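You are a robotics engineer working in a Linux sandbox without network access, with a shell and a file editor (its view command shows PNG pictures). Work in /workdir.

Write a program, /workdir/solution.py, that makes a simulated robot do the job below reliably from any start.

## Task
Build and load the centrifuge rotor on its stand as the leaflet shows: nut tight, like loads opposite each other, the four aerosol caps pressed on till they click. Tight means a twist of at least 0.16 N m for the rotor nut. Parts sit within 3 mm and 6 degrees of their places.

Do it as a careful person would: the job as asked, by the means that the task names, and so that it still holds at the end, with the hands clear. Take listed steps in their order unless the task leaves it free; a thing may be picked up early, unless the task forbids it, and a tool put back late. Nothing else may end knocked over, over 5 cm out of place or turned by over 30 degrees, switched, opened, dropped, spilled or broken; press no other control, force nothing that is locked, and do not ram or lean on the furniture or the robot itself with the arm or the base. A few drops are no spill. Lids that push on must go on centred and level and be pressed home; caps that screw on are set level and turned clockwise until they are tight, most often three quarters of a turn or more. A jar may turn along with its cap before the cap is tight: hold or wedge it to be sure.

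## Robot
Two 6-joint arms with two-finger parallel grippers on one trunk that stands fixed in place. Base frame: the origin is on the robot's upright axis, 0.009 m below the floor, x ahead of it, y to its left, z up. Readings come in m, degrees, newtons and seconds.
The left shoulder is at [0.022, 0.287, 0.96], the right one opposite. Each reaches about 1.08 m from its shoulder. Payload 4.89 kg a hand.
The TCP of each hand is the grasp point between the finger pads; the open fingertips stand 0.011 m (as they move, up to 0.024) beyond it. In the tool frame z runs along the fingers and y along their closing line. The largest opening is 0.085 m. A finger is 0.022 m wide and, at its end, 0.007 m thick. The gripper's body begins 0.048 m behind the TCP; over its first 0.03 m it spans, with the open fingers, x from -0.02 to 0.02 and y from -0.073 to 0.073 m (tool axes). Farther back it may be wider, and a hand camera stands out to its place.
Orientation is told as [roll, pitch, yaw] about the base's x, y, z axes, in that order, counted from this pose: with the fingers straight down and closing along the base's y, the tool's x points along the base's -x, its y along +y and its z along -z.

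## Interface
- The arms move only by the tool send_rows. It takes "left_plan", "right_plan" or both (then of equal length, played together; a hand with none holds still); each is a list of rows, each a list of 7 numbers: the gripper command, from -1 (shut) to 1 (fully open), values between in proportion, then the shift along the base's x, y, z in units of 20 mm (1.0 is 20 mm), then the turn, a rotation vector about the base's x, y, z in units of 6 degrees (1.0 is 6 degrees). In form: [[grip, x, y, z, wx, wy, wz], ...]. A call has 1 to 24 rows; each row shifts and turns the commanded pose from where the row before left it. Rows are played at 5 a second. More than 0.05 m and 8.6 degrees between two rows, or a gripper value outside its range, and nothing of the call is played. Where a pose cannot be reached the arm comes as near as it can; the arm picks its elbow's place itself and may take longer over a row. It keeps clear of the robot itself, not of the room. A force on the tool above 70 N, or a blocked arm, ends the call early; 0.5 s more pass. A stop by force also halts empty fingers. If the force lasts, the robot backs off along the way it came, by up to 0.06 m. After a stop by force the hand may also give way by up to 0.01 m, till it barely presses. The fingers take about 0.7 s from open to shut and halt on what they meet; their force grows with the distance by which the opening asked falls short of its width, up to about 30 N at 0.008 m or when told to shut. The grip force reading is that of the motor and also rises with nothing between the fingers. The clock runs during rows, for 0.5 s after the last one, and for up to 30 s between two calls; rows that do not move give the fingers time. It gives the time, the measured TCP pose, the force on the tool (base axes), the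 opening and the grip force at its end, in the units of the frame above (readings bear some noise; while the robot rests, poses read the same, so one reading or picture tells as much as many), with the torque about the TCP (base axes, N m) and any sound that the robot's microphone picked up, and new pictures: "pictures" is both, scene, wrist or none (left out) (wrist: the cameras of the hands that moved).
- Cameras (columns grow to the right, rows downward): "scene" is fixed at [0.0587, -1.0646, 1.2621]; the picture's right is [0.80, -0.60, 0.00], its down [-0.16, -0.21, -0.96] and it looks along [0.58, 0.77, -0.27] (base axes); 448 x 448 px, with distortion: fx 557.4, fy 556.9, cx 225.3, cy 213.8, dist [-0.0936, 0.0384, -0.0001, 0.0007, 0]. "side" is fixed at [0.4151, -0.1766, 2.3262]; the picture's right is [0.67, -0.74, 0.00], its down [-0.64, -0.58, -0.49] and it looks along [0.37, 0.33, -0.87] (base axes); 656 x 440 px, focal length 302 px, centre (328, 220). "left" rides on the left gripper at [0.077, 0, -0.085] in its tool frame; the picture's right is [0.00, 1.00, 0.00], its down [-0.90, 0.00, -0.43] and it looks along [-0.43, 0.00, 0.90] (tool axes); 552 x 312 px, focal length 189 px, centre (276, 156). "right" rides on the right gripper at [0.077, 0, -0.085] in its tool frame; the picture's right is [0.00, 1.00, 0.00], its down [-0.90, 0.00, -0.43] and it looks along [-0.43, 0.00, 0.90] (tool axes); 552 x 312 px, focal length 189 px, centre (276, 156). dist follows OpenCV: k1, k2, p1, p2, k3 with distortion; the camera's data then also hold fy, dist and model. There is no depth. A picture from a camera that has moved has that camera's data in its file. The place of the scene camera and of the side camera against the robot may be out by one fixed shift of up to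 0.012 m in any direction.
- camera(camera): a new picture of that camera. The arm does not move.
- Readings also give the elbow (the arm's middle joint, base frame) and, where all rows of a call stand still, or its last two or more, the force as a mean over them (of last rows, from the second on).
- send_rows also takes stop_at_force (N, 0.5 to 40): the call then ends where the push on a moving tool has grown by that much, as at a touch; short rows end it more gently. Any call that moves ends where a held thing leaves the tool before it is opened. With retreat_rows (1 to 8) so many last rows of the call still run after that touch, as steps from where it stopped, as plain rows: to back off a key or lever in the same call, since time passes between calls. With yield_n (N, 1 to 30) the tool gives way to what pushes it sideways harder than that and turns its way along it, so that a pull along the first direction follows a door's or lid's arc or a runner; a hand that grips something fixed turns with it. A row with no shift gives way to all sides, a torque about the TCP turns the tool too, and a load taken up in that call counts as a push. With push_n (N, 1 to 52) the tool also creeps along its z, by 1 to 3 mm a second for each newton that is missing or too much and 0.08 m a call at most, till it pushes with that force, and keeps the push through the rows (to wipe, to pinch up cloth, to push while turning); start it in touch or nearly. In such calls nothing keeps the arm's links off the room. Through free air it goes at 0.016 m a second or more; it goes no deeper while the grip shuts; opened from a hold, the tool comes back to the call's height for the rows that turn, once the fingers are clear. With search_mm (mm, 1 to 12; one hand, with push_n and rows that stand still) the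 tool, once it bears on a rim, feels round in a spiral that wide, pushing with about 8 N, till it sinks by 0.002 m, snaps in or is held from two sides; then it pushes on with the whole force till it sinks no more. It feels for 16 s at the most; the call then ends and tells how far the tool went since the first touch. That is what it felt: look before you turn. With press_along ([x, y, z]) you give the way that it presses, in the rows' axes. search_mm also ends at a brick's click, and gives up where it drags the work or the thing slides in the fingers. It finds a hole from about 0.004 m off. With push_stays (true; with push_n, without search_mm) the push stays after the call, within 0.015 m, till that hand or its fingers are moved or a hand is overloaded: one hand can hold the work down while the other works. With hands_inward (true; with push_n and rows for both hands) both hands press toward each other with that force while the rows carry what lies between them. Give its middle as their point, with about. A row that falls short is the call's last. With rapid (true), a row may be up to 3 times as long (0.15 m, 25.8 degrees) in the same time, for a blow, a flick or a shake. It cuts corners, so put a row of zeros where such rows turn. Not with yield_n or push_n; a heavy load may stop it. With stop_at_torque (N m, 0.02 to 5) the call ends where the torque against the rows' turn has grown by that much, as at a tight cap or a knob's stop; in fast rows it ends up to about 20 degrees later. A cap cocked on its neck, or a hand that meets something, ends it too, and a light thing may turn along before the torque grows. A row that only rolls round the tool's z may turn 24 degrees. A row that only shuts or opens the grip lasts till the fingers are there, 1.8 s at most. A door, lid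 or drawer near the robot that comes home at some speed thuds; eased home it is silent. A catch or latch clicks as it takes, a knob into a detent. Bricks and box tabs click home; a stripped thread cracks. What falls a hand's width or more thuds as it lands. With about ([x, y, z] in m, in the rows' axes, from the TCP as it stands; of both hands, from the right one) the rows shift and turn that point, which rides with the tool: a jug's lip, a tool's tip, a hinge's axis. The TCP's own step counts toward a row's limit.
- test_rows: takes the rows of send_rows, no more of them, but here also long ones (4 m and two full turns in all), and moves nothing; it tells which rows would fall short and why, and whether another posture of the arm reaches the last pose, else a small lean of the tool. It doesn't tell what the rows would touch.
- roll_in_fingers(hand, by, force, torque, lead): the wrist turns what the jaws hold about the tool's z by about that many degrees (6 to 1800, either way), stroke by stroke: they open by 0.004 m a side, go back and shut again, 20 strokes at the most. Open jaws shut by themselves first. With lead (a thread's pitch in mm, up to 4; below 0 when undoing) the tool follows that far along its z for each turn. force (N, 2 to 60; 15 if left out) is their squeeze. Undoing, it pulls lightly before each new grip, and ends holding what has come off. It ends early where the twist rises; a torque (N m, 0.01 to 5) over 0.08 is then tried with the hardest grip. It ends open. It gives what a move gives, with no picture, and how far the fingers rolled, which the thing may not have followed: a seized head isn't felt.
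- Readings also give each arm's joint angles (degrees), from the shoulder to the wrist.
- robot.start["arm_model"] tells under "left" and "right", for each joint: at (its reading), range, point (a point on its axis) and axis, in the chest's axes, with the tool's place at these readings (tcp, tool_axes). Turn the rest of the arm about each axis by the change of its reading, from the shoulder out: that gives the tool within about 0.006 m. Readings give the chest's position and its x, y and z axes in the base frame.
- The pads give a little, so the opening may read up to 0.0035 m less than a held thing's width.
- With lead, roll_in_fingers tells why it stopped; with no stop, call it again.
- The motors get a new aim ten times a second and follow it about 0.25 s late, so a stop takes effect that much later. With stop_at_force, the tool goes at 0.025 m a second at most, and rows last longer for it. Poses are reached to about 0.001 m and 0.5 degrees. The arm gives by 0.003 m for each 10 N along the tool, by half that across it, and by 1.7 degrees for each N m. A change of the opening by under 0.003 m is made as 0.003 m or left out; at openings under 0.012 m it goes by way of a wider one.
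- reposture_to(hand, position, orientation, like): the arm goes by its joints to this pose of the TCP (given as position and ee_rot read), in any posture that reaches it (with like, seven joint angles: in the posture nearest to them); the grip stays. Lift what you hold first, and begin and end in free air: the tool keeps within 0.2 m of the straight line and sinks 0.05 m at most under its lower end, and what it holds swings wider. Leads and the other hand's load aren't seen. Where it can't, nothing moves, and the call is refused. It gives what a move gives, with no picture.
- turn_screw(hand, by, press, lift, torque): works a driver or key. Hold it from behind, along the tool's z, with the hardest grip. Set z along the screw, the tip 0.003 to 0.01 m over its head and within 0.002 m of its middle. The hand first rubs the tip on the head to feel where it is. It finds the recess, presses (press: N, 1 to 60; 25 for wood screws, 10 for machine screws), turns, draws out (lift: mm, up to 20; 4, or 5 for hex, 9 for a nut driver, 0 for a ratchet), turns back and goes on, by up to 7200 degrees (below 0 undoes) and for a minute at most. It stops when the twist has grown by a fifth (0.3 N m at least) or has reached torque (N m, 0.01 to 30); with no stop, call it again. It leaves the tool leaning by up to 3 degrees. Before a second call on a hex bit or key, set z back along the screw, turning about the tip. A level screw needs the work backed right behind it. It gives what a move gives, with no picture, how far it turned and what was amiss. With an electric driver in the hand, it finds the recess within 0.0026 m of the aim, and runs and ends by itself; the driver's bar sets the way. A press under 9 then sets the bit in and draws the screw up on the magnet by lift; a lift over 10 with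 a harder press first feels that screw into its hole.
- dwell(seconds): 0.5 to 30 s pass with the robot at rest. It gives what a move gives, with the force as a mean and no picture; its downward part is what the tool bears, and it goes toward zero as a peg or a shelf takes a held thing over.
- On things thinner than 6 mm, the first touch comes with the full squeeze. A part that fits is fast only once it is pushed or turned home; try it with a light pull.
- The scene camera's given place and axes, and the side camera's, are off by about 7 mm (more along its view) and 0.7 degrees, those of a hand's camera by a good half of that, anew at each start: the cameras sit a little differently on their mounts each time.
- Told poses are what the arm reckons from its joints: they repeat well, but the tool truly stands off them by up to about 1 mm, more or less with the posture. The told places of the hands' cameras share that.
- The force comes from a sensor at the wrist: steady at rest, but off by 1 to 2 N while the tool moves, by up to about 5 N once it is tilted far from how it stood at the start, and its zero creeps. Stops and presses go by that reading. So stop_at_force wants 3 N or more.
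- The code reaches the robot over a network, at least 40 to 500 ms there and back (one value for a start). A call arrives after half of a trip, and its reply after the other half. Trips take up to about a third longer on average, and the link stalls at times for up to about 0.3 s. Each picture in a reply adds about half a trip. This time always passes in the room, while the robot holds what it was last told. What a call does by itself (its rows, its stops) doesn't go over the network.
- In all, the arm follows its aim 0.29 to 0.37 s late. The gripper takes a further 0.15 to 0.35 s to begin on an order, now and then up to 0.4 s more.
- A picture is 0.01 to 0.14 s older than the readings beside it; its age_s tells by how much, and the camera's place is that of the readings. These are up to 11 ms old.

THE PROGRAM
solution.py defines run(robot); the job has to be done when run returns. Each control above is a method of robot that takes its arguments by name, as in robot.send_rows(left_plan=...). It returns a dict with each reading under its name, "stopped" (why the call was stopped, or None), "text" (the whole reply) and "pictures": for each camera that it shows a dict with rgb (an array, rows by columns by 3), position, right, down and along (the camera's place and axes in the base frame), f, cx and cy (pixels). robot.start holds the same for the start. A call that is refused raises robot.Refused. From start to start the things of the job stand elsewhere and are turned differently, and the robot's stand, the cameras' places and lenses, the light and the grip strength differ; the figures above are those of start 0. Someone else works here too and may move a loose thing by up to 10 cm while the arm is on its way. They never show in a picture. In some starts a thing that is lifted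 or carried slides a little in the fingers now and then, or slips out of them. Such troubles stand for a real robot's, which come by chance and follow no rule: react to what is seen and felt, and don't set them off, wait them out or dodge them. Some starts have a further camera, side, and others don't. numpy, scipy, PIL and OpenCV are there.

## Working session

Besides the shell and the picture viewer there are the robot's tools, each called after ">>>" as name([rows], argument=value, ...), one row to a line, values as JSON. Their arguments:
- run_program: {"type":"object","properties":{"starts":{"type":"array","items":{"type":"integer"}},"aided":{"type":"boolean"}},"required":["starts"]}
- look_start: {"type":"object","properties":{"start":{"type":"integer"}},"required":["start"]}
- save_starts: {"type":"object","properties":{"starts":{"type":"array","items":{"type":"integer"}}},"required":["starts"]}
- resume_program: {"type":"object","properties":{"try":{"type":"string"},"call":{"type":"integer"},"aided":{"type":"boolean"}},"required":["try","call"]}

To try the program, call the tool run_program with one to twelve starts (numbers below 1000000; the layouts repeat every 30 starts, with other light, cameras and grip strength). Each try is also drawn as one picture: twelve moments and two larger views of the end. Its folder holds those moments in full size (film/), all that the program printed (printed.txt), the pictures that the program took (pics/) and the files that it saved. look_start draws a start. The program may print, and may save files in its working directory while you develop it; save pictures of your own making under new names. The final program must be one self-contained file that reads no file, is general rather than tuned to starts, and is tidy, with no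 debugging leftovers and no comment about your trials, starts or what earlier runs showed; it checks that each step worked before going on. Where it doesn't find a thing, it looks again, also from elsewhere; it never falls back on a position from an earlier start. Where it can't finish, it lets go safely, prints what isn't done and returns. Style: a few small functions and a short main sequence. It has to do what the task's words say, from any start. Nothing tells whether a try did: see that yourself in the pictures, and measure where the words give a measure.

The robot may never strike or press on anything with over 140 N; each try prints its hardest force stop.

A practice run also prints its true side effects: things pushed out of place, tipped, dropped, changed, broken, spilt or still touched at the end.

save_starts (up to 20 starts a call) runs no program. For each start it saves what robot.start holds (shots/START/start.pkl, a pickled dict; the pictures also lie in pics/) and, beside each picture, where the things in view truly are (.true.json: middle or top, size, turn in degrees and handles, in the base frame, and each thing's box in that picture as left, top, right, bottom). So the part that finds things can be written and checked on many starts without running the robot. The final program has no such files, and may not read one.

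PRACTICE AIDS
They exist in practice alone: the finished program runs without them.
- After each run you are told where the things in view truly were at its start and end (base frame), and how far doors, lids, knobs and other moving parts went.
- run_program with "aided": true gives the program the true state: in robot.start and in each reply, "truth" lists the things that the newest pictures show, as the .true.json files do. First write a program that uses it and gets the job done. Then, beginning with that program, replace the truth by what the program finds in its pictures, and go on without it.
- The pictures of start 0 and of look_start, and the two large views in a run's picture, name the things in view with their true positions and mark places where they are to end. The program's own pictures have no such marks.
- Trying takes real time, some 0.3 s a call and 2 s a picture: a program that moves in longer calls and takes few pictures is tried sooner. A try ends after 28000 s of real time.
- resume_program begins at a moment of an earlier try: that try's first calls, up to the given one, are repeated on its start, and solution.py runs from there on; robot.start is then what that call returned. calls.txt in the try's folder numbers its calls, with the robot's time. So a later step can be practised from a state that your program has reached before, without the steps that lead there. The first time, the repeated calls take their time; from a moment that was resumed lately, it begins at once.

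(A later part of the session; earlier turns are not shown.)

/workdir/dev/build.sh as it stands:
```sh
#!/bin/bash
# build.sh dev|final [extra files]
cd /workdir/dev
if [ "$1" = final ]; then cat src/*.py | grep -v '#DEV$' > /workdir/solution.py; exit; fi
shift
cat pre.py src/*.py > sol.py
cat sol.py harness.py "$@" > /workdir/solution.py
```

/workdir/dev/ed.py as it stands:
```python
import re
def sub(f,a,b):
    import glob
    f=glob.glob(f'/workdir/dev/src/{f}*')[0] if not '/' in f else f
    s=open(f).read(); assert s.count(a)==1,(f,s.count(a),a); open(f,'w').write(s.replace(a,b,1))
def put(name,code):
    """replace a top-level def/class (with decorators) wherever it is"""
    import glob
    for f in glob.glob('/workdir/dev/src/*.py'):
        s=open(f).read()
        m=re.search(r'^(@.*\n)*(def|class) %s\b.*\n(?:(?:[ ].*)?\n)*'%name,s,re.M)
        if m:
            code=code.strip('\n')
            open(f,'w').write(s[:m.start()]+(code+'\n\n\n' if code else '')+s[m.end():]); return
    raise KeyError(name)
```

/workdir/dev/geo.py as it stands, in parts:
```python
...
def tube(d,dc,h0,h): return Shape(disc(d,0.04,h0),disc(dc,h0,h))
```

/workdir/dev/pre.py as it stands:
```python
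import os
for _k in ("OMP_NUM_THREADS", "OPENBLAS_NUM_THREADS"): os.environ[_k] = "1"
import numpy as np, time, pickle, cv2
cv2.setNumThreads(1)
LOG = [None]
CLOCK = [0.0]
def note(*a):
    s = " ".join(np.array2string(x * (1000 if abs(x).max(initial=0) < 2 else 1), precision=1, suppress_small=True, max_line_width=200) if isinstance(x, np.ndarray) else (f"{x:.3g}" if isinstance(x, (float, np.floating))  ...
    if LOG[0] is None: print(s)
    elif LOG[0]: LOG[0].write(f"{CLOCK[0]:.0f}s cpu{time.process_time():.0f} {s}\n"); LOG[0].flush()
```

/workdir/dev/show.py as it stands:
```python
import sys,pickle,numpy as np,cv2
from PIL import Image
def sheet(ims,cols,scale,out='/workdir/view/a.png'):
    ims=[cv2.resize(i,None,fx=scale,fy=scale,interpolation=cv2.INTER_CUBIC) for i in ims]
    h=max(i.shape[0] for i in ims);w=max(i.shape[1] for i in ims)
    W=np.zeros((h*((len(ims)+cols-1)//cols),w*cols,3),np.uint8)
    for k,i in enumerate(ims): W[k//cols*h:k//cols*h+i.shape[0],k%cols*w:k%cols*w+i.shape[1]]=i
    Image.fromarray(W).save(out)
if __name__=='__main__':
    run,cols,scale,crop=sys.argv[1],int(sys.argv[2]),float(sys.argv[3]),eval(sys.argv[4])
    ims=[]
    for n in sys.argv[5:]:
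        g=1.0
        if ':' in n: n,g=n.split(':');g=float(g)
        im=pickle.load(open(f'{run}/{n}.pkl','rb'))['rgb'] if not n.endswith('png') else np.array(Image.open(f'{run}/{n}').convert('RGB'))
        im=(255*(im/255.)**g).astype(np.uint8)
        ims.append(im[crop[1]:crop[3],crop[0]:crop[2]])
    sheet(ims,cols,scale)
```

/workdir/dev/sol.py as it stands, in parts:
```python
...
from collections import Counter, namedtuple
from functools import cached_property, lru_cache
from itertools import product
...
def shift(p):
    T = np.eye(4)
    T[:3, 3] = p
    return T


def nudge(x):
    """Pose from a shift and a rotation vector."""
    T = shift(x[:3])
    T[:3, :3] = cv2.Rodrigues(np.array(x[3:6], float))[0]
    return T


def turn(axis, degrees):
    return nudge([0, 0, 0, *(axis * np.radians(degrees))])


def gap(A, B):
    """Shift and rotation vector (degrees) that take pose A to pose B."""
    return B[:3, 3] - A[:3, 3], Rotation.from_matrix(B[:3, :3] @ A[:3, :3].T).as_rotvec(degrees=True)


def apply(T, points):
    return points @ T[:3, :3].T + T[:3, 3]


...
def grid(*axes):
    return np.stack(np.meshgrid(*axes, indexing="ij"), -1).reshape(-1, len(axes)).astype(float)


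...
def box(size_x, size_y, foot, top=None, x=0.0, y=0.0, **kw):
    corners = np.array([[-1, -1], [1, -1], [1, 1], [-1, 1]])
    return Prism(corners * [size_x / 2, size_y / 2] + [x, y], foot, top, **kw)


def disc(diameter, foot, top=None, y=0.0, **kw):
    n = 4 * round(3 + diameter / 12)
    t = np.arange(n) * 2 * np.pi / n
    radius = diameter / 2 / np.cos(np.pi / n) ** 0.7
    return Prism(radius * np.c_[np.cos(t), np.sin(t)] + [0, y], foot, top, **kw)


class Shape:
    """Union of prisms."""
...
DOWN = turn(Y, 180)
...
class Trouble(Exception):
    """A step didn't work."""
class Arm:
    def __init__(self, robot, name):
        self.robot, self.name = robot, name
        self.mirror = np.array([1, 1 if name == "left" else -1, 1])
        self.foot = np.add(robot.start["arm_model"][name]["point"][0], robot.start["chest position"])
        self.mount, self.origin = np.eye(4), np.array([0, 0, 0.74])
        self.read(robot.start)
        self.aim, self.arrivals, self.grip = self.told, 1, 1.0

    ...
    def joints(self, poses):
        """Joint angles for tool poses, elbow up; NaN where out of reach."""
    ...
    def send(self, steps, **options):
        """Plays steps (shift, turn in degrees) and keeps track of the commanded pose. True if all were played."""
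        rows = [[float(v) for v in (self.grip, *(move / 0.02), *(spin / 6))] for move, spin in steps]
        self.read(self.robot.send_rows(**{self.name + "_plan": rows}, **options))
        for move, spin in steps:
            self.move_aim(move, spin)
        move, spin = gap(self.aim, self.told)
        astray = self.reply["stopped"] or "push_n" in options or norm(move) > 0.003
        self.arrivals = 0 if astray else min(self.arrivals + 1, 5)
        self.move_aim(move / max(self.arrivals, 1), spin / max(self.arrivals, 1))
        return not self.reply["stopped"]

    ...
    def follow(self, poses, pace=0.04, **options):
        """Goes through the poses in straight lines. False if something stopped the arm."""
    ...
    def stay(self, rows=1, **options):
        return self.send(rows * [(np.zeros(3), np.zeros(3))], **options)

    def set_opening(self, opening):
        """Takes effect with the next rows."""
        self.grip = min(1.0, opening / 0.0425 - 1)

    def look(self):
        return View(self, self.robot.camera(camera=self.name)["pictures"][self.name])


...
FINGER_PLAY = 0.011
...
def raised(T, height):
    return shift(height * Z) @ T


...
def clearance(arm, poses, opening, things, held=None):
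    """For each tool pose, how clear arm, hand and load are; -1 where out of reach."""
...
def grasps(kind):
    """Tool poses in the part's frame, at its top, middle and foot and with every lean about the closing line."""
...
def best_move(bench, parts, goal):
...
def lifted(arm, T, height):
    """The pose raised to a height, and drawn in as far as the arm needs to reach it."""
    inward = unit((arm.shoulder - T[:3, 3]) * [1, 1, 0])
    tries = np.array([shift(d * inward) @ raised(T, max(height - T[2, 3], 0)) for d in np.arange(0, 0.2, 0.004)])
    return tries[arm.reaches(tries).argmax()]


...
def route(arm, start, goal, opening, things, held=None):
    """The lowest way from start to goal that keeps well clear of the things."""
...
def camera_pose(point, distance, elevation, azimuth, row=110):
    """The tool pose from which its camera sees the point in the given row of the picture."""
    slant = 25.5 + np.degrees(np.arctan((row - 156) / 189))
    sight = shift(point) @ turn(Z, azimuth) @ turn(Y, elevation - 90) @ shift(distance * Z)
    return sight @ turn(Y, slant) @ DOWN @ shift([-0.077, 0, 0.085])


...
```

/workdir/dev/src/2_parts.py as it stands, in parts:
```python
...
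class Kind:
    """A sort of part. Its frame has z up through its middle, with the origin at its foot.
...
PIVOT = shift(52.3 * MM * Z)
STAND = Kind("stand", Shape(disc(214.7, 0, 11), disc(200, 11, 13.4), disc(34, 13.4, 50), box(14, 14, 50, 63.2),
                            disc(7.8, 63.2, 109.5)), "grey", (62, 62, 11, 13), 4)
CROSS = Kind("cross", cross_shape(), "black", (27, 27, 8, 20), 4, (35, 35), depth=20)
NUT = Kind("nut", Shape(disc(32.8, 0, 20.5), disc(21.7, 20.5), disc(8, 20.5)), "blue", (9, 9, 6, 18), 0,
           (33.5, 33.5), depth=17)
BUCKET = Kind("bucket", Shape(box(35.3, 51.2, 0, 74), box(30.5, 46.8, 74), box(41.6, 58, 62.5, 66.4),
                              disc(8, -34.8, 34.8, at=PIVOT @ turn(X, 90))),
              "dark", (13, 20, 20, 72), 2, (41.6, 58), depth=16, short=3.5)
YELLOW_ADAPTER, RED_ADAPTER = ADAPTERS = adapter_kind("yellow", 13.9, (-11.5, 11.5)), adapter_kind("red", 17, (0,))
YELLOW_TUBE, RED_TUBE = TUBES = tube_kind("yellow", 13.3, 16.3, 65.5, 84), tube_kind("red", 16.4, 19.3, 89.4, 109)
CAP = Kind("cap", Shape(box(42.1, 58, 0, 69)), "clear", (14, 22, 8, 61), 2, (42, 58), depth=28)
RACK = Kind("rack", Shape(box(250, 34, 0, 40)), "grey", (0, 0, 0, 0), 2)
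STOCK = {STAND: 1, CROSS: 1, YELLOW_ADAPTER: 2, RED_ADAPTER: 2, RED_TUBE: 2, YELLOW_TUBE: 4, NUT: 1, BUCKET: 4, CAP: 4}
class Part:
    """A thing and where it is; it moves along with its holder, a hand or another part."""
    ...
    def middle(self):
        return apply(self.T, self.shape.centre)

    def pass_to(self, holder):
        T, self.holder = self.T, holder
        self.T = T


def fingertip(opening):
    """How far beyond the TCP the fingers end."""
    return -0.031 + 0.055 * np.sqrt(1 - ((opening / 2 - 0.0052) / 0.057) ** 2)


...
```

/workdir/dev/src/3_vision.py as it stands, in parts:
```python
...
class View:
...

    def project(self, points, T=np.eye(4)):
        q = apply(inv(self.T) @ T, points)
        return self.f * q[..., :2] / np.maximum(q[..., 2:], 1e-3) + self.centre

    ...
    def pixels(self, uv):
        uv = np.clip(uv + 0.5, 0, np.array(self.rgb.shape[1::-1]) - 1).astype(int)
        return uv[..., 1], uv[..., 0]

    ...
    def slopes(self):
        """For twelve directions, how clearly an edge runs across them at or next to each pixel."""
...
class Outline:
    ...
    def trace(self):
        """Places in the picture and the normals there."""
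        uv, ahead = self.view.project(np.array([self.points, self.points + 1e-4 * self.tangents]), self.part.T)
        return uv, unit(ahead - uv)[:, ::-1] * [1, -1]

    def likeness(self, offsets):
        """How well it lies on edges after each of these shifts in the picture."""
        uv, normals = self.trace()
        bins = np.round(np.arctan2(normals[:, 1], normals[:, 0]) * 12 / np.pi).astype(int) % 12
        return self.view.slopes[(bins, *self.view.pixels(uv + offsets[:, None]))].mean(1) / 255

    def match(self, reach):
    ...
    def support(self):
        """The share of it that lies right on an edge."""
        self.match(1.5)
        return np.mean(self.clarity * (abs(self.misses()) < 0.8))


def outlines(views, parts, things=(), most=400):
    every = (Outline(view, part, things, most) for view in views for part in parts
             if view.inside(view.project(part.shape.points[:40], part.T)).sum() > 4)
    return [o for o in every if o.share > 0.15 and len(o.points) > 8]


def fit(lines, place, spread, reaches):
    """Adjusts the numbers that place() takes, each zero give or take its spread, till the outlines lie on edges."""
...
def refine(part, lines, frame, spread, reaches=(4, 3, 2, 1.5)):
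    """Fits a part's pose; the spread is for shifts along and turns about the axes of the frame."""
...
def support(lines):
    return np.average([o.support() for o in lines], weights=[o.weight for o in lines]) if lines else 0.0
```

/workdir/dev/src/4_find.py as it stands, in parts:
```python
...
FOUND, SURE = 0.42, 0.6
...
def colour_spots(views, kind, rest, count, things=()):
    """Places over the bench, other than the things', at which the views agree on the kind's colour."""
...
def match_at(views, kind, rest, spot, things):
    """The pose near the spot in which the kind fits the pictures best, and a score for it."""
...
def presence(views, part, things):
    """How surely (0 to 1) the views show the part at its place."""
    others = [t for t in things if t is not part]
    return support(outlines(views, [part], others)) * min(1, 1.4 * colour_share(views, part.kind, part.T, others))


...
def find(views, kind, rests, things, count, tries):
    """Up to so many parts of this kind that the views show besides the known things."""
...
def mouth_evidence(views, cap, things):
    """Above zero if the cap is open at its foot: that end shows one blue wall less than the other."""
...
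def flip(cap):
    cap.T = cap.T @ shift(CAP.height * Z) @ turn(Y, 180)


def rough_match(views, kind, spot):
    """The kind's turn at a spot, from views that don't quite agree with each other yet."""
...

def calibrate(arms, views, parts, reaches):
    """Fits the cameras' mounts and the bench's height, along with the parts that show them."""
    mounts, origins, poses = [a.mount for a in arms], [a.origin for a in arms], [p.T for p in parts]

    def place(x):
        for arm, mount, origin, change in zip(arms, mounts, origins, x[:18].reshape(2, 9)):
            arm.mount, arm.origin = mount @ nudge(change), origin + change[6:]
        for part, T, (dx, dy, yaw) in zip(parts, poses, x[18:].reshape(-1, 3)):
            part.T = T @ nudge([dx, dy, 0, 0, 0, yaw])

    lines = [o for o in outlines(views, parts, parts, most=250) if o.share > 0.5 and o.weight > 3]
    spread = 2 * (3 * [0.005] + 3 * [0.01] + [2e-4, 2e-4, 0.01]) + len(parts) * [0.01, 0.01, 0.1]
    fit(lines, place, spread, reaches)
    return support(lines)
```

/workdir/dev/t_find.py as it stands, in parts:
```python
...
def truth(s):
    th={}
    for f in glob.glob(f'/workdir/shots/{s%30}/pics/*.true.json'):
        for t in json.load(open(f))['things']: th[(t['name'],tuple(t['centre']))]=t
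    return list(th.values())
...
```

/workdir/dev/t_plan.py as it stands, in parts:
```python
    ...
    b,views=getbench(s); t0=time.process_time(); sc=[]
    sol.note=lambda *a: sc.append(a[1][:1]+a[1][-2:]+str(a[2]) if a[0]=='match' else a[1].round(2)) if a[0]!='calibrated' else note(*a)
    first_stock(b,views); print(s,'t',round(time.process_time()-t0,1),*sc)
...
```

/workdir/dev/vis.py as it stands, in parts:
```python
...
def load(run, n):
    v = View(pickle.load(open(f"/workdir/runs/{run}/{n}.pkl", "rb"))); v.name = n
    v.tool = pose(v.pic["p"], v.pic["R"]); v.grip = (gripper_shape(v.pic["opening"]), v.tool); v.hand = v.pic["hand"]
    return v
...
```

```bash
cd /workdir/dev; python - <<'E'
from ed import *
put('calibrate','''
def calibrate(arms, views, parts, reaches):
    """Fits the cameras' mounts and the bench's height, along with the parts that show them."""
    mounts, origins, poses = [a.mount for a in arms], [a.origin for a in arms], [p.T for p in parts]

    def place(x):
        for arm, mount, origin, change in zip(arms, mounts, origins, x[1:19].reshape(2, 9)):
            arm.mount, arm.origin = mount @ nudge(change), origin + change[6:] + x[0] * Z
        for part, T, (dx, dy, yaw) in zip(parts, poses, x[19:].reshape(-1, 3)):
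            part.T = T @ nudge([dx, dy, 0, 0, 0, yaw])

    lines = [o for o in outlines(views, parts, parts, most=250) if o.share > 0.5 and o.weight > 3]
    spread = [0.01] + 2 * (3 * [0.005] + 3 * [0.01] + 3 * [2e-4]) + len(parts) * [0.01, 0.01, 0.1]
    fit(lines, place, spread, reaches)
    return support(lines)
''')
sub('2_','''STAND = Kind("stand", Shape(disc(214.7, 0, 11), disc(200, 11, 13.4), disc(34, 13.4, 50), box(14, 14, 50, 63.2),
                            disc(7.8, 63.2, 109.5)), "grey", (62, 62, 11, 13), 4)
''','''SPINDLE = box(14, 14, 50, 63.2), disc(7.8, 63.2, 109.5)
DRIVE = Kind("drive", Shape(*SPINDLE), "grey", (0, 0, 0, 0), 4)
STAND = Kind("stand", Shape(disc(214.7, 0, 11), disc(200, 11, 13.4), disc(34, 13.4, 50), *SPINDLE),
             "grey", (62, 62, 11, 13), 4)
''')
E
cat > src/7_bench.py <<'E'
# ---------------------------------------------------------------- keeping track of the bench

# x, y (mirrored for the right hand), distance, elevation and azimuth of the looks over the bench
SURVEY = [(0.72, 0.35, 0.36, 88, 0), (0.80, 0.25, 0.32, 62, 70), (0.95, 0.38, 0.36, 60, 0),
          (0.92, 0.22, 0.36, 55, -50), (0.80, 0.18, 0.32, 80, -110), (0.95, 0.08, 0.36, 58, -20),
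          (0.72, 0.05, 0.34, 88, -15)]
SECOND_SURVEY = [(0.70, 0.50, 0.32, 85, 10), (0.86, 0.50, 0.32, 72, 10), (1.06, 0.52, 0.36, 52, 5),
                 (1.05, 0.28, 0.36, 52, -10), (1.0, 0.04, 0.36, 52, -22), (0.82, 0.1, 0.33, 75, -15),
                 (0.68, 0.22, 0.32, 85, -10)]
WIDE = 0.085


class Bench:
    """The arms and all that is known about the things on the bench."""

    def __init__(self, robot):
        self.arms = [Arm(robot, "left"), Arm(robot, "right")]
        self.things, self.stand, self.area = [], None, None

    def others(self, *parts):
        return [t for t in self.things if t not in parts]

    def missing(self):
        return Counter(STOCK) - Counter(t.kind for t in self.things)

    def loose(self, kind=None):
        return [t for t in self.things if t.holder is None and t.kind.depth and kind in (None, t.kind)]

    def carried_by(self, holder):
        return [p for t in self.things if t.holder is holder for p in (t, *self.carried_by(t))]

    def load_of(self, arm):
        """The opening that the hand needs room for, the things to keep clear of and the part in the hand."""
        held = next(iter(self.carried_by(arm)), None)
        return max(arm.opening, arm.wanted), self.others(held), held


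def travel(bench, arm, goal, first=()):
    """Takes the hand, by way of the first poses, over everything to the goal; the other hand makes room."""
    for other in bench.arms:
        if other is not arm:
            park(bench, other)
    fly(bench, arm, goal, first)


def fly(bench, arm, goal, first=()):
    way = route(arm, first[-1] if first else arm.T, goal, *bench.load_of(arm))
    if not arm.follow([*first, *way]):
        raise Trouble(f"the {arm.name} arm was stopped on its way: {arm.reply['stopped']}")


def park(bench, arm):
    home = shift(np.array([0.48, 0.52, 0.33]) * arm.mirror) @ DOWN
    if norm(gap(arm.T, home)[0]) > 0.01:
        fly(bench, arm, home)


def peek(bench, arm, poses, first=()):
    """A picture from one of the poses, or from as little above them as is clear."""
    tries = np.array([lifted(arm, T, T[2, 3] + rise) for rise in np.arange(0, 0.16, 0.01) for T in poses])
    travel(bench, arm, tries[(clearance(arm, tries, *bench.load_of(arm)) > 0.008).argmax()], first)
    return arm.look()


def look_around(bench, arm, looks):
    arm.wanted = WIDE
    return [peek(bench, arm, [camera_pose([x, y, 0.02] * arm.mirror, distance, elevation, azimuth * arm.mirror[1])])
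            for x, y, distance, elevation, azimuth in looks]


def look_at(bench, point, distance, elevation, aside=0):
    """A picture of the point by the nearer hand, from as close to the given direction as it can get."""
    arm = min(bench.arms, key=lambda a: norm(point - a.shoulder) + 0.2 * norm(point - a.T[:3, 3]))
    dx, dy, _ = point - arm.shoulder
    changes = sorted(product((0, 0.03, 0.06, 0.1, 0.15, 0.25), (0, 10, -10, -20, -30), (0, 20, -20, 40, -40)),
                     key=lambda c: c[0] / 0.003 + abs(c[1]) + abs(c[2]) / 2)
    poses = np.array([camera_pose(point, distance + d, elevation + e, np.degrees(np.arctan2(dy, dx)) + aside + a, 95)
                      for d, e, a in changes])
    clear = clearance(arm, poses, WIDE, bench.things) > 0.015
    if not clear.any():
        raise Trouble("no hand can get a look at a place")
    arm.wanted = WIDE
    travel(bench, arm, poses[clear.argmax()])
    return arm.look()


def take_stock(bench, views, anyhow=False):
    """Adds the missing parts that the views show, lying as usual or anyhow."""
    for tries in (8, 20):
        for kind, count in bench.missing().items():
            rests = kind.rests if anyhow else kind.rests[:2 if kind is CAP else 1]
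            for part in find(views, kind, rests, bench.things, count, tries):
                bench.things.append(part)
                if kind is CAP and mouth_evidence(views, part, bench.things) < 0:
                    flip(part)


def first_stock(bench, views):
    """Calibrates the cameras on the plainest parts, finds the parts and calibrates again on them."""
    plain = (STAND, CROSS, *ADAPTERS)
    marks = [rough_match(views, kind, spot) for kind in plain
             for spot in colour_spots(views, kind, kind.upright, STOCK[kind])]
    for reaches in ((14, 14), (8, 4, 3), (3, 2)):
        calibrate(bench.arms, views, marks, reaches)
    for view in views:
        del view.unblocked
    bench.things = []
    take_stock(bench, views)
    quality = calibrate(bench.arms, views, [t for t in bench.things if t.kind in plain], (3, 2, 1.5))
    note("calibrated", quality, *[x for a in bench.arms for x in (a.mount[:3, 3], a.origin)], [k.name for k in bench.missing()])  #DEV
    return quality > SURE


def seek(bench, near=None):
    """Looks for the missing parts, first around the given place and then all over the bench."""
    if near is not None and bench.missing():
        take_stock(bench, [look_at(bench, near * [1, 1, 0], 0.32, *way) for way in ((85, 0), (65, 50), (65, -50))], True)
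    for looks, arm in product((SECOND_SURVEY, SURVEY), bench.arms):
        if bench.missing():
            take_stock(bench, look_around(bench, arm, looks), True)
    if bench.missing():
        raise Trouble("not found: " + ", ".join(kind.name for kind in bench.missing()))


def rack_under(tubes):
    feet = np.array([tube.T[:3, 3] for tube in tubes]) * [1, 1, 0]
    dx, dy, _ = np.linalg.svd(feet - feet.mean(0))[2][0]
    return Part(RACK, shift(feet.mean(0)) @ turn(Z, np.degrees(np.arctan2(dy, dx))))


def survey(bench):
    for looks in (SURVEY, SECOND_SURVEY):
        if first_stock(bench, [view for arm in bench.arms for view in look_around(bench, arm, looks)]):
            break
    seek(bench)
    bench.stand = next(t for t in bench.things if t.kind is STAND)
    bench.area = cv2.convexHull(np.array([t.middle[:2] for t in bench.things], np.float32))
    bench.things.append(rack_under([t for t in bench.things if t.kind in TUBES]))


def find_drive(bench):
    """Reads from close by how the square drive on the stand is turned."""
    stand = bench.stand
    views = [look_at(bench, stand.middle, 0.14, 45, aside) for aside in (30, -30)]
    refine(stand, outlines(views, [stand], bench.things, most=1500), stand.T, (0.002, 0.002, 0, 0, 0, 0))
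    drives = [Part(DRIVE, stand.T @ turn(Z, yaw)) for yaw in range(0, 90, 6)]
    for drive in drives:
        refine(drive, outlines(views, [drive]), drive.T, (3e-4, 3e-4, 3e-4, 0, 0, 0.1), (2, 1.5, 1.5))
    note("drive", [(round(np.degrees(np.arctan2(d.T[1, 0], d.T[0, 0])) % 90), round(float(support(outlines(views, [d]))), 2)) for d in drives])  #DEV
    stand.T[:3, :3] = max(drives, key=lambda drive: support(outlines(views, [drive]))).T[:3, :3]
    snap("drive", views, [stand], stand.T[:3, 3], np.degrees(np.arctan2(stand.T[1, 0], stand.T[0, 0])) % 90)  #DEV


def check_bench(bench, view):
    """Forgets the loose parts that the view should show well but doesn't."""
    for outline in outlines([view], bench.loose(), bench.things):
        if outline.share > 0.7 and outline.weight > 10 and presence([view], outline.part, bench.things) < 0.25:
            part, things = outline.part, bench.others(outline.part)
            score, seen = match_at([view], part.kind, part.T, apply(part.T, part.kind.paint).mean(0), things)
            snap("doubt", [view], [part, seen], part.kind.name, score, part.middle, seen.middle)  #DEV
            if score < 0.3 or norm(seen.middle - part.middle) > 0.005:
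                bench.things = things
    if bench.missing():
        raise Trouble("a part is no longer where it was")


E
cat > src/8_handle.py <<'E'
# ---------------------------------------------------------------- handling the parts

TOUCH = 4


def grip(arm, width):
    arm.wanted = 0
    arm.stay()
    if abs(arm.opening - width) > 0.0045:
        raise Trouble("the fingers didn't close on the part")


def pick(bench, move):
    """Takes hold of the part, after a close look at where it is now."""
    arm, part, grasp = move.arm, move.part, move.grasp
    part.T, arm.wanted = move.start, grasp.width + FINGER_PLAY
    view = peek(bench, arm, [raised(part.T @ grasp.T, 0.05) @ shift(-0.02 * X)])
    refine(part, outlines([view], [part], bench.things), shift(part.middle), (0.002, 0.002, 0, 0, 0, 0.05 * bool(part.kind.folds)))
    snap("pick", [view], [part], part.kind.name, *gap(move.start, part.T), presence([view], part, bench.things))  #DEV
    if part.kind is CAP: mouth_evidence([view], part, bench.things)  #DEV
    check_bench(bench, view)
    tool = part.T @ grasp.T
    travel(bench, arm, raised(tool, 0.035))
    if not arm.follow([tool], stop_at_force=TOUCH) and norm(gap(arm.T, tool)[0]) > 0.003:
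        raise Trouble("the fingers met something on their way down")
    grip(arm, grasp.width)
    part.pass_to(arm)
    part.local[1, 3] = inv(grasp.T)[1, 3]


def check_hold(part, views):
    """Fits how the part sits in the fingers, where it may have slid or swung."""
    arm, before, fits = part.holder, part.T, []
    views = [view.carried_along() for view in views]
    pads = arm.T @ shift((fingertip(arm.opening) - 0.011) * Z)
    slides = grid(np.arange(-0.012, 0.0121, 0.001), [0], np.arange(-0.008, 0.02, 0.001)) @ pads[:3, :3].T
    guesses = []
    for swing in range(-24, 25, 3):
        part.T = pads @ turn(Y, swing) @ inv(pads) @ before
        scores = sum(o.likeness_after(slides) for o in outlines(views, [part], most=120)) + np.zeros(len(slides))
        guesses.append((scores.max(), shift(slides[scores.argmax()]) @ part.T))
    for T, slack in ((before, 0.0004), (max(guesses, key=lambda guess: guess[0])[1], 0.003)):
        part.T = T
        refine(part, outlines(views, [part]), pads, (slack + 0.0005, 0.002, slack, 0.01, 0.03, 0.01), (4, 2, 1.5))
        fits.append((support(outlines(views, [part])), part.T))
    note("hold", *[x for s, T in fits for x in (s, inv(pads)[:3, :3] @ (apply(T @ inv(before), pads[:3, 3]) - pads[:3, 3]), (inv(pads)[:3, :3] @ gap(before, T)[1]).round(1).tolist())])  #DEV
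    score, part.T = fits[int(fits[1][0] > fits[0][0] + 0.08)]
    return score


def check_target(bench, seat, views):
    """Fits the stand, the cross or the swinging bucket that the seat belongs to."""
    base = seat.holder.holder if seat.kind in TUBES else seat.holder
    group, before = [base, *bench.carried_by(base)], base.T
    lines = [o for view in views for o in outlines([view], group, view.as_then(bench.things), most=800)]
    if base.kind is BUCKET:
        refine(base, lines, base.T @ PIVOT, (0.001, 0.0015, 0.0003, 0.003, 0.05, 0.015))
    else:
        refine(bench.stand, lines, bench.stand.T, (0.002, 0.002, 0, 0, 0, 0.05 * (base.kind is CROSS)))
    snap("target", views, group, base.kind.name, gap(before, base.T)[0], (base.T[:3, :3].T @ gap(before, base.T)[1]).round(1).tolist(), support(lines))  #DEV
    return support(lines)


def tool_for(part, pose):
    """The tool pose that puts the held part there."""
    return pose @ inv(part.local)


def lower(part, goal, entry, end, force=TOUCH):
    """Lowers a held part, slowest where it enters and where it ends. Gives the height left to its goal."""
    tool, now = tool_for(part, goal), part.T[2, 3] - goal[2, 3]
    heights = np.r_[now, np.arange(entry + 0.004, max(entry - 0.007, end + 0.008), -0.002), np.linspace(end + 0.008, end, 6)]
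    part.holder.follow([raised(tool, h) for h in heights if h <= now], stop_at_force=force)
    note("lowered", gap(goal, part.T)[0], gap(goal, part.T)[1].round(1).tolist(), part.holder.force)  #DEV
    return part.T[2, 3] - goal[2, 3]


def release(bench, part):
    """Lets go, backs off upward and gives a picture of the part."""
    arm = part.holder
    part.pass_to(None)
    arm.wanted = arm.opening + FINGER_PLAY
    arm.stay()
    return peek(bench, arm, [raised(arm.T, 0.045) @ shift(-0.01 * X)], [raised(arm.T, 0.015), raised(arm.T, 0.04)])


def lift_off(part):
    """Poses that take a part just picked straight up, out of any rack."""
    return [raised(part.holder.T, h) for h in ((0.008, 0.025, 0.05) if part.kind in TUBES else (0.005, 0.02))]


def set_down(bench, move):
    """Puts the held part on the bench, to take it anew from there."""
    arm, part = move.arm, move.part
    view = peek(bench, arm, [raised(tool_for(part, move.goal), 0.025)], lift_off(part))
    check_hold(part, [view])
    snap("down", [view], [part])  #DEV
    if lower(part, move.goal, 0, -0.001) > 0.006:
        raise Trouble("something is in the way on the bench")
    part.T = move.goal
    view = release(bench, part)
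    refine(part, outlines([view], [part], bench.things), shift(part.middle), (0.002, 0.002, 0, 0, 0, 0.05))


def bring(bench, move, seat):
    """Carries the held part over its seat, lines the two up by sight and lowers it in."""
    arm, part, kind = move.arm, move.part, move.part.kind
    offset = inv(raised(seat.T, kind.short)) @ move.goal
    entry, first = seat.holder.kind.height - seat.local[2, 3], lift_off(part)
    for miss in np.array([0 * X, 0 * X, X, -X, Y, -Y]) * 0.002:
        over = raised(tool_for(part, seat.T @ offset), entry + 0.015)
        views = [peek(bench, arm, [over @ shift(side * Y) for side in (0.055, -0.055)], first), peek(bench, arm, [over])]
        check_hold(part, views)
        snap("held", views[-1:], [part])  #DEV
        check_target(bench, seat, views)
        goal = shift(miss) @ seat.T @ offset
        left = lower(part, goal, entry, kind.short - 0.001 - EXTRA.get(kind.name, 0))
        if kind.short + 0.003 < left < entry - 0.005:
            left = ease_in(part, goal)
        if left < kind.short + 0.003 + EXTRA.get(kind.name, 0):
            return
        first = [raised(arm.T, entry + 0.012 - left)]
    raise Trouble(f"the {kind.name} doesn't go in")


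def ease_in(part, goal):
    """Presses lightly on a part that has stuck on its way in, twisting it to and fro."""
    arm = part.holder
    for twist in (4, -4, 9, -9) if part.kind is CROSS else (0,):
        left = lower(part, goal @ turn(Z, twist), 0, part.kind.short - 0.001, 2 * TOUCH)
        if left < part.kind.short + 0.003:
            break
        arm.follow([raised(arm.T, 0.004)])
    return left


def press_home(cap):
    arm = cap.holder
    for force in (15, 25, 35, 48):
        arm.stay(6, push_n=force, press_along=[0, 0, -1])
        note("press", force, cap.T[:3, 3], arm.force)  #DEV
        if "click" in arm.reply["text"]:
            return


def install(bench, seat):
    """Gets a part of the seat's kind into the seat, by way of the bench if it needs another grasp."""
    move = best_move(bench, bench.loose(seat.kind), seat.T)
    pick(bench, move)
    while not move.final:
        set_down(bench, move)
        move = best_move(bench, [move.part], seat.T)
        pick(bench, move)
    bring(bench, move, seat)
    if seat.kind is CAP:
        press_home(move.part)
    if seat.kind is NUT:
        tighten(bench, move.part, seat)
    view = release(bench, move.part)
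    bench.things = [*bench.others(move.part), seat]
    check_target(bench, seat, [view])
    snap("seated", [view], [seat], seat.kind.name, presence([view], seat, bench.things))  #DEV


# ---------------------------------------------------------------- the nut

PITCH, TIGHT, STEP = 0.00125, 0.25, 8


def nut_stroke(bench, nut, seat):
    """The hand and its poses about the seated nut, clockwise, that make the longest clear stroke."""
    strokes = []
    for arm, grasp in product(bench.arms, [g for g in grasps(NUT) if abs(g.tilt) <= 50]):
        poses = np.array([raised(seat.T, 0.002) @ turn(Z, -angle) @ grasp.T for angle in range(0, 720, STEP)])
        clear = clearance(arm, poses, grasp.width + FINGER_PLAY, bench.others(nut)) > 0.002
        clear &= arm.reaches(raised(poses, 0.05))
        clear[1:] &= abs(np.diff(arm.joints(poses), axis=0)).max(1) < 2 * STEP
        run = max(np.split(poses, np.flatnonzero(~clear)), key=len)[1:]
        strokes.append((len(run) - abs(grasp.tilt) / 4, arm, run))
    note("stroke", *[x for s, a, r in [max(strokes, key=lambda stroke: stroke[0])] for x in (s, a.name, len(r) * STEP)])  #DEV
    return max(strokes, key=lambda stroke: stroke[0])[1:]


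def tighten(bench, nut, seat):
    """Runs the nut down its stud stroke by stroke, till it holds the twist."""
    height = nut.T[2, 3] - seat.T[2, 3]
    arm, poses = nut_stroke(bench, nut, seat)
    release(bench, nut)
    arm.wanted = NUT.widths[0] + FINGER_PLAY
    travel(bench, arm, raised(poses[0], height + 0.03))
    arm.follow([raised(poses[0], height)], stop_at_force=TOUCH)
    for _ in range(3600 // (STEP * len(poses)) + 1):
        grip(arm, NUT.widths[0])
        stroke = [raised(T, max(height - PITCH * i * STEP / 360, 0)) for i, T in enumerate(poses)]
        free = arm.follow(stroke[1:], stop_at_torque=0.12)
        done = np.argmin([norm(gap(T, arm.T)[1]) for T in stroke])
        height = max(height - PITCH * done * STEP / 360, 0)
        note("stroke", free, done * STEP, height, arm.force, arm.moment)  #DEV
        if not free:
            arm.stay(3)  #DEV
            arm.wanted = NUT.widths[0] + FINGER_PLAY
            arm.stay()
            arm.follow([raised(T, height) for T in poses[done::-1]])
            grip(arm, NUT.widths[0])
            steps = [raised(seat.T @ turn(Z, -a) @ inv(seat.T) @ poses[0], height) for a in np.arange(1, 72, 1.5)]
            if not arm.follow(steps, stop_at_torque=TIGHT):
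                arm.stay(3)  #DEV
                nut.T = seat.T
                nut.pass_to(arm)
                return
            done = 9
        arm.wanted = NUT.widths[0] + FINGER_PLAY
        arm.stay()
        arm.follow([raised(T, height) for T in poses[done::-1]])
    raise Trouble("the nut doesn't get tight")


E
cat > src/9_job.py <<'E'
# ---------------------------------------------------------------- the job

EXTRA = {"yellow tube": 0.012, "red tube": 0.012}


def list_seats(bench):
    """Every part at its place in the rotor, in the leaflet's order; within a step, the farthest first."""
    def seat(kind, holder, local):
        return Part(kind, holder.T @ local, holder)

    def far_first(seats):
        return sorted(seats, key=lambda s: -norm(s.middle - shoulder))

    stand = bench.stand
    shoulder = min((arm.shoulder for arm in bench.arms), key=lambda s: norm(s - stand.middle))
    cross = seat(CROSS, stand, shift(0.05 * Z))
    buckets = [seat(BUCKET, cross, turn(Z, a) @ shift([0.072, 0, 0.015]) @ inv(PIVOT)) for a in (0, 180, 90, 270)]
    pairs = sorted((buckets[:2], buckets[2:]), key=lambda pair: abs(pair[0].T[:3, 0] @ (stand.middle - shoulder)))
    yellow, red = ([seat(kind, bucket, shift(0.003 * Z)) for bucket in pair] for kind, pair in zip(ADAPTERS, pairs))
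    steps = ([cross], [seat(NUT, stand, shift(0.096 * Z))], buckets, yellow, red,
             [seat(YELLOW_TUBE, adapter, shift([0, y, 0.033])) for adapter in yellow for y in (-0.0115, 0.0115)]
             + [seat(RED_TUBE, adapter, shift(0.008 * Z)) for adapter in red],
             [seat(CAP, bucket, shift(0.0664 * Z)) for bucket in buckets])
    return [s for step in steps for s in far_first(step)]


def run(robot):
    bench = Bench(robot)
    seats = restore(bench)  #DEV
    if not seats:
        survey(bench)
        find_drive(bench)
        seats = list_seats(bench)
    for seat in seats:
        if seat not in bench.things:
            checkpoint(bench, seats, seat.kind.name)  #DEV
            install(bench, seat)
    for arm in bench.arms:
        park(bench, arm)
E
python - <<'E'
from ed import *
sub('5_','self.aim, self.arrivals, self.grip = self.told, 1, 1.0','self.aim, self.arrivals, self.wanted = self.told, 1, self.opening')
sub('5_','''        rows = [[float(v) for v in (self.grip,''','''        grip = min(1, self.wanted / 0.0425 - 1)
        rows = [[float(v) for v in (grip,''')
sub('5_','''    def set_opening(self, opening):
        """Takes effect with the next rows."""
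        self.grip = min(1.0, opening / 0.0425 - 1)

''','')
sub('3_','''    def project(self''','''    def carried_along(self):
        """The same picture as if taken from where the hand is now: true to what the hand holds."""
        view = copy(self)
        view.told, view.tool = self.arm.told @ inv(self.tool) @ self.told, self.arm.told
        return view

    def as_then(self, things):
        """The things, with the one in the hand where it was when the picture was taken."""
        tool = shift(-self.arm.origin) @ self.tool
        return [Part(t.kind, tool @ t.local) if t.holder is self.arm else t for t in things]

    def project(self''')
sub('3_','''        """How well it lies on edges after each of these shifts in the picture."""
        uv, normals = self.trace()
        bins = np.round(np.arctan2(normals[:, 1], normals[:, 0]) * 12 / np.pi).astype(int) % 12
        return self.view.slopes[(bins, *self.view.pixels(uv + offsets[:, None]))].mean(1) / 255
''','''        """How well it lies on edges after each of these shifts, in the picture or in space."""
        uv, normals = self.trace()
        bins = np.round(np.arctan2(normals[:, 1], normals[:, 0]) * 12 / np.pi).astype(int) % 12
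        if offsets.shape[1] == 2:
            moved = uv + offsets[:, None]
        else:
            moved = self.view.project(apply(self.part.T, self.points) + offsets[:, None])
        return self.view.slopes[(bins, *self.view.pixels(moved))].mean(1) / 255
''')
sub('8_','likeness_after','likeness')
sub('1_','from functools','from copy import copy\nfrom functools')
E
cat >> pre.py <<'E'
SNAPS = [0]
CALLS = [0]
def snap(name, views, parts, *a):
    SNAPS[0] += 1
    note(f"[{SNAPS[0]}]", name, *a)
    if not LOG[0]: return
    ims = []
    for v in views:
        im = cv2.resize(v.rgb, None, fx=2, fy=2, interpolation=cv2.INTER_CUBIC)
        for k, p in enumerate(parts):
            for o in outlines([v], [p], parts if name != "doubt" else (), most=1000):
                for q in (o.trace()[0] + .5) * 2 - .5: cv2.circle(im, (int(q[0] * 16), int(q[1] * 16)), 8, (0, 255, 0) if k == 0 else (255, 0, 255), -1, cv2.LINE_AA, 4)
        ims.append(im)
    cv2.imwrite(f"snap{SNAPS[0]:03d}.jpg", np.vstack(ims)[..., ::-1], [cv2.IMWRITE_JPEG_QUALITY, 88])
def kinds():
    return {k.name: k for k in (*STOCK, RACK)}
def checkpoint(bench, seats, name):
    note("== checkpoint call", CALLS[0], name)
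    if not LOG[0]: return
    every = list(bench.things) + [s for s in seats if s not in bench.things]
    rows = [(p.kind.name, p.local, every.index(p.holder) if p.holder in every else None, {k: v for k, v in vars(p).items() if k not in ("kind", "shape", "holder", "local")}) for p in every]
    pickle.dump(dict(rows=rows, n=len(bench.things), seats=[every.index(s) for s in seats], area=bench.area, time=CLOCK[0],
                     arms=[{k: v for k, v in vars(a).items() if k not in ("robot", "reply")} for a in bench.arms]), open(f"ck{CALLS[0]:04d}.pkl", "wb"))
def load_state(bench, f):
    d = pickle.load(open(f, "rb")); every = [Part(kinds()[r[0]], r[1]) for r in d["rows"]]
    for p, r in zip(every, d["rows"]): p.holder = None if r[2] is None else every[r[2]]; vars(p).update(r[3])
    bench.things, bench.area = every[:d["n"]], d["area"]; bench.stand = next(t for t in every if t.kind is STAND)
    for a, v in zip(bench.arms, d["arms"]): vars(a).update(v)
    return [every[i] for i in d["seats"]]
def restore(bench):
    import glob
    st = bench.arms[0].robot.start
    if st["time"] < 1: return None
    for f in sorted(glob.glob("/workdir/runs/*/ck*.pkl"), reverse=True):
        d = pickle.load(open(f, "rb"))
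        if abs(d["time"] - st["time"]) < 3 and all(np.allclose(v["told"], a.told, atol=1.5e-3) for a, v in zip(bench.arms, d["arms"])):
            note("restored", f, d["time"], st["time"]); return load_state(bench, f)
    raise SystemExit("no checkpoint")
E
cat > harness.py <<'E'


class Logged:
    SKIP = ("time", "left_", "right_", "chest", "stopped")
    def __init__(s, robot): s._r = robot; s.start = robot.start; s.Refused = robot.Refused; s.seen = set()
    def __getattr__(s, name):
        def call(**kw):
            CALLS[0] += 1
            r = getattr(s._r, name)(**kw); CLOCK[0] = r.get("time", CLOCK[0])
            if name != "camera":
                h = "left" if "left_plan" in kw or kw.get("hand") == "left" else "right"
                rows = kw.get(h + "_plan", []); opts = {k: v for k, v in kw.items() if not k.endswith("_plan")}
                extra = [l for l in r["text"].split("\n") if l.strip() and not l.startswith(s.SKIP) and (l not in s.seen or "so far" not in l)]
                s.seen.update(extra)
                note(f"  #{CALLS[0]} {h[0]}{len(rows)}", opts or "", np.array(r[h + "_position"]), r[h + "_ee_rot"], "F", r[h + "_force"], "M", r[h + "_moment"], "o", r[h + "_opening"], r[h + "_grasp_force"], "STOP " + r["stopped"] if r["stopped"] else "", *extra)
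            if os.path.exists("/workdir/dev/ABORT"): raise SystemExit("aborted")
            return r
        return call


_run = run
def run(robot):
    import traceback
    LOG[0] = open("log.txt", "w"); CLOCK[0] = robot.start["time"]
    try: _run(Logged(robot))
    except BaseException:
        note(traceback.format_exc()); print(traceback.format_exc()[-300:])
    import resource
    note("END maxrss", resource.getrusage(resource.RUSAGE_SELF).ru_maxrss // 1024)
E
./build.sh dev; python t_plan.py 1 3 6 8 9 24 | grep calib
```

```text
calibrated 0.843 [ 3.3  3.7 -3.9] [ -0.    0.1 736.7] [ 1.8 -1.2 -0.4] [  0.   -0.1 736.7] []
calibrated 0.83 [-1.1  3.3  2. ] [ -0.2  -0.  745.5] [4.8 0.3 2.4] [  0.2   0.  745.6] ['bucket']
calibrated 0.869 [5.3 0.8 7.3] [  0.1  -0.1 730.3] [1.2 1.2 4.8] [ -0.1   0.1 730.2] []
calibrated 0.786 [-0.4 -3.2 11.9] [  0.2  -0.  737.3] [-1.3  1.1  3.6] [ -0.2   0.  737.4] []
calibrated 0.743 [ 2.1  0.7 -6.6] [  0.1  -0.1 741.3] [  0.8   1.9 -10.3] [ -0.1   0.1 741.2] []
calibrated 0.873 [3.3 2.1 5.3] [  0.3  -0.3 730.1] [ 3.7 -0.   3.2] [ -0.3   0.3 730. ] []
```

```bash
cd /workdir/dev; cat > t_dry.py <<'E'
from t_find import *
import traceback
NAMES={'rotor stand':STAND,'rotor cross':CROSS,'rotor bucket':BUCKET,'yellow tube adapter':YELLOW_ADAPTER,'red tube adapter':RED_ADAPTER,'short yellow sample tube':YELLOW_TUBE,'long red sample tube':RED_TUBE}
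class Robot:
    Refused=KeyError
    def __init__(s,k):
        s.start=pickle.load(open(f'/workdir/shots/{k%30}/start.pkl','rb')); s.r=dict(s.start); s.t=0; s.calls=0; s.turned=0; s.worst=1
    def send_rows(s,**kw):
        h='left' if 'left_plan' in kw else 'right'; r=s.r; r['stopped']=None; r['text']='click'
        p=np.array(r[h+'_position']); R=Rotation.from_euler('xyz',r[h+'_ee_rot'],degrees=True); assert 0<len(kw[h+'_plan'])<=24
        for row in kw[h+'_plan']:
            assert norm(row[1:4])*.02<=.05 and norm(row[4:])*6<=8.6 and abs(row[0])<=1,row
            p=p+np.array(row[1:4])*.02; R=Rotation.from_rotvec(np.array(row[4:])*6,degrees=True)*R
            s.t+=max(.2,norm(row[1:4])*.02/.025*('stop_at_force' in kw))
            if 'stop_at_torque' in kw:
                s.turned-=row[6]*6
                if s.turned>2100: r['stopped']='twist'; break
        s.t+=.8; s.calls+=1
        r[h+'_position']=p.tolist(); r[h+'_ee_rot']=R.as_euler('xyz',degrees=True).tolist()
        if row[0]>-1: r[h+'_opening']=(row[0]+1)*.0425
        return dict(r)
def setup(k):
    b=Bench(Robot(k)); rng=np.random.default_rng(k)
    for a in b.arms: a.origin=np.array([0,0,[t for t in truth(k) if t['name']=='rotor stand'][0]['foot_top_z'][0]])
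    for t in truth(k):
        kind=NAMES[t['name']]; b.things.append(Part(kind,shift([*t['centre'][:2],0])@turn(Z,t['yaw'] or 0)@kind.upright))
    b.stand=[t for t in b.things if t.kind is STAND][0]
    b.things.append(rack_under([t for t in b.things if t.kind in TUBES]))
    for kind in (NUT,CAP,CAP,CAP,CAP):
        for i in range(10000):
            p=np.array([rng.uniform(.6,1.0),b.stand.middle[1]+rng.uniform(-.05,.42),.02])
            if p[1]<.57 and min(t.shape.distance(apply(inv(t.T),p)) for t in b.things)>(.06 if kind is CAP else .045): break
        b.things.append(Part(kind,shift(p*[1,1,0])@turn(Z,rng.uniform(0,360))@kind.rests[int(kind is CAP and rng.random()<.15)]))
    b.area=cv2.convexHull(np.array([t.middle[:2] for t in b.things],np.float32))
    return b
def fake_grip(arm,width,*a):
    arm.wanted=0; arm.robot.r[arm.name+'_opening']=width; arm.stay(5)
log=[]
def stub():
    sol.grip=fake_grip
    for n in ('refine','outlines','check_bench','snap','survey','find_drive','checkpoint'): setattr(sol,n,lambda *a,**k:None)
    for n in ('presence','mouth_evidence','check_hold','check_target'): setattr(sol,n,lambda *a,**k:1.0)
    Arm.look=lambda s:None
    def nt(*a):
        if a[0]=='plan': log.append(('' if a[-1] else '~')+''.join(w[0] for w in a[1].split())+a[3][0].upper()+str(a[4][1]))
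        if a[0]=='stroke' and isinstance(a[2],str): log.append('[%s %d t%d]'%(a[2][0],a[3],(a[3]/8-a[1])*4))
    sol.note=nt
if __name__=='__main__':
  stub()
  for k in eval(sys.argv[1]):
    b=setup(k); log.clear(); t0=time.process_time()
    for seat in list_seats(b):
        try: install(b,seat)
        except Trouble as e:
            log.append('!!'+str(e)+'@'+'>'.join(f.name for f in traceback.extract_tb(e.__traceback__)[2:-2])); break
    r=b.arms[0].robot; print(k,'cpu%.0f t%.0f n%d'%(time.process_time()-t0,r.t,r.calls),*log,flush=True)
E
./build.sh dev; (python t_dry.py "range(0,30,2)" > o1 2>&1 & python t_dry.py "range(1,30,2)" > o2 2>&1; wait); cat o1 o2 | cut -c1-330
```

```text
0 cpu5 t673 n248 cR10 nR10 [r 336 t0] bR20 bL10 bR20 bL10 yaL10 yaR30 raR20 raL0 rtR20 ytR10 ytR10 ytR0 ytR0 rtR0 cL40 cL-50 cR-50 cL60
2 cpu6 t713 n277 cR10 nL10 [l 160 t10] bL20 bL20 bL0 bL0 yaL20 yaL10 raL20 raL0 rtL20 ytR10 ytR10 ytL20 ytR20 rtR10 cL30 cL20 ~cL-100 cL-50 ~cR100 cL50
4 cpu6 t750 n289 cR10 nL30 [r 144 t20] ~bL0 bR30 bL20 bL40 bL50 yaL20 yaR40 raR30 raR10 rtR30 ytR20 ytR20 ytR10 ytR10 rtR0 cR40 cL-50 ~cL60 cR10 cL60
6 cpu2 t272 n117 cR30 nL20 [l 104 t30] !!no grasp gets a bucket to its place@
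8 cpu5 t720 n269 cR10 nL20 [r 168 t10] bR20 bL20 bR20 bL30 yaL20 yaR20 raR20 raL30 rtR20 ytR20 ytR20 ytR10 ytR10 rtR0 cR40 cL-60 cR60 cL50
10 cpu6 t653 n243 cR10 nL10 [l 328 t0] bL10 bR0 bL10 bL40 yaL10 yaL0 raL20 raL30 rtR20 ytR0 ytR0 ytR10 ytR10 rtR0 cL20 cR-50 cL-50 cL50
12 cpu6 t713 n260 cR10 nL10 [l 336 t0] bL20 bR10 bL0 bL10 yaR10 yaL20 raL20 raL10 rtL20 ytR10 ytR10 ytL20 ytR20 rtR0 cL20 cR-50 cL40 ~cL100 cR40
14 cpu6 t732 n283 cR10 nL20 [r 136 t20] bL40 bL10 bL40 bL10 yaL10 yaL60 raR30 raL10 rtR30 ytL20 ytR20 ytR10 ytR10 rtR0 cL40 cL60 cR-50 cR50
16 cpu7 t666 n245 cR10 nL0 [l 328 t0] bL10 bL0 bL10 bL40 yaL0 yaR0 raR10 raL10 ytL10 rtR10 ytL10 ytR0 rtR0 ytR0 cL10 cL60 ~cL-100 cR-50 !!no grasp gets a cap to its place@
18 cpu1 t23 n10 cR20 !!no grasp gets a nut to its place@
20 cpu6 t699 n258 cR10 nR20 [r 336 t0] bR20 bL20 bR30 bL10 yaL30 ~yaL20 yaR10 raR20 raL10 rtR20 ytR20 ytR10 ytR10 ytR0 rtR0 cR40 cL50 cR-50 cR50
22 cpu6 t664 n253 cR20 nL10 [l 328 t0] bL10 bL10 bL10 bL10 yaL10 yaL0 raL10 raL0 rtL10 ytL10 ytL10 ytL10 ytL20 rtR10 cL-50 cR-50 cL40 ~cL100 cL50
24 cpu6 t654 n245 cR0 nR10 [r 328 t0] bR10 bL30 bL40 bL30 yaR10 yaR10 raR30 raL20 rtR10 ytR10 ytR10 ytR0 ytR0 rtR0 cR10 cR30 cR-50 cL60
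26 cpu7 t683 n255 cR10 nL0 [l 328 t0] bL10 bL10 bL0 bL0 yaL10 yaL0 raL10 raL10 rtL10 ytL10 ytR10 ytL10 ytL10 rtR0 cL10 cR40 cL50 ~cL120 cL50
28 cpu7 t709 n263 cR10 nL10 [l 328 t0] bR10 bL0 bL10 bL10 yaL10 yaL30 raL20 raL0 rtR10 ytL10 ytR10 ytR0 ytR0 rtR0 cL40 cL50 ~cL-100 cR-50 ~cL100 cL50
1 cpu5 t725 n278 cR10 nR10 [r 152 t20] bL30 bL10 bL30 bL10 yaL10 yaL30 raR30 raL30 rtR30 ytL20 ytR20 ytR10 ytR10 rtR0 cR30 cL10 cR-50 ~cL120 cR50
3 cpu1 t277 n94 cL30 nL10 [l 336 t0] bL10 bL0 bL0 !!no grasp gets a bucket to its place@
5 cpu6 t644 n242 cR10 nL0 [l 328 t0] bL10 bL10 bL10 bL10 yaL10 yaL0 raL10 raL10 rtL10 ytR10 ytR0 ytL10 ytL10 rtR0 cL10 cR50 ~cL100 cL40 !!no grasp gets a cap to its place@
7 cpu5 t657 n245 cR10 nL0 [l 328 t0] bL10 bL10 bL10 bL0 yaL10 yaL0 raL10 raL30 rtL20 ytR10 ytR10 ytL10 ytR20 rtR0 cL10 cR-50 cL-50 cL50
9 cpu5 t677 n269 cR40 nL10 [l 144 t10] bL20 bL10 bL60 bL20 yaL10 yaL10 raL30 raL0 rtL30 ytL10 ytL10 ytL10 ytL20 rtL20 cL30 cR50 ~cL-50 cL10 cL40
11 cpu6 t641 n243 cR20 nL10 [l 328 t0] bL10 bL10 bL10 bL0 yaL10 yaL0 raL10 raL40 rtL20 ytL10 ytL10 ytL10 ytL20 rtR10 cL30 cL40 ~cR100 cL40 !!no grasp gets a cap to its place@
13 cpu6 t679 n249 cR10 nL20 [r 336 t0] bR20 bL10 bL20 bL0 yaL10 yaL20 raL30 raL20 rtR20 ytL10 ytL10 ytR0 ytR0 rtR0 cR20 cL-50 cR-50 cL50
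15 cpu6 t669 n253 cR20 nL10 [l 336 t0] bL10 bL10 bL10 bL10 yaL10 yaL20 raL10 raL0 rtL10 ytL10 ytL10 ytR10 rtR20 ytR-10 cL30 cL30 cR40 ~cL100 cL50
17 cpu6 t666 n246 cR10 nL10 [l 336 t0] bL10 bL10 bL10 bL10 yaL10 yaL-40 raL10 raL0 rtR20 ytR10 ytR0 ytL10 ytR10 rtR0 cL20 cR0 cL-50 cR60
19 cpu2 t316 n113 cL20 nL10 [l 336 t0] bL20 bL10 bL10 bL10 yaL10 !!no grasp gets a yellow adapter to its place@
21 cpu5 t670 n262 cR30 nL10 [l 168 t10] bL20 bL10 bL10 bL10 yaL10 yaL30 raL20 raL0 rtL20 ytL20 ytL10 ytL10 ytL20 rtR10 cL30 cR-50 cL40 cL40
23 cpu6 t700 n256 cR0 nR0 [r 328 t0] bR20 bL20 bR20 bL20 yaR10 yaL40 raR10 raL10 rtR10 ytR10 ytR0 ytR0 ytR0 rtR0 cR40 cL-50 cR-50 cL-50
25 cpu6 t702 n258 cR10 nR10 [l 336 t0] bL20 bL0 bL20 bL20 yaL10 yaR-30 raR20 raL0 rtR20 ytL10 ytR10 ytR0 ytR0 rtR0 cL20 cL-50 ~cL50 cR0 cL60
27 cpu7 t692 n263 cR10 nR10 [r 336 t0] bL20 bL10 bL20 bL30 yaL0 yaL30 raL20 raL0 rtR20 ytL10 ytR10 ytR10 ytR10 rtR0 cL30 cL-50 ~cL100 cR-50 ~cL100 cL50
29 cpu2 t278 n96 cR10 nL10 [l 328 t0] bL20 bL10 bL20 !!no grasp gets a bucket to its place@
```

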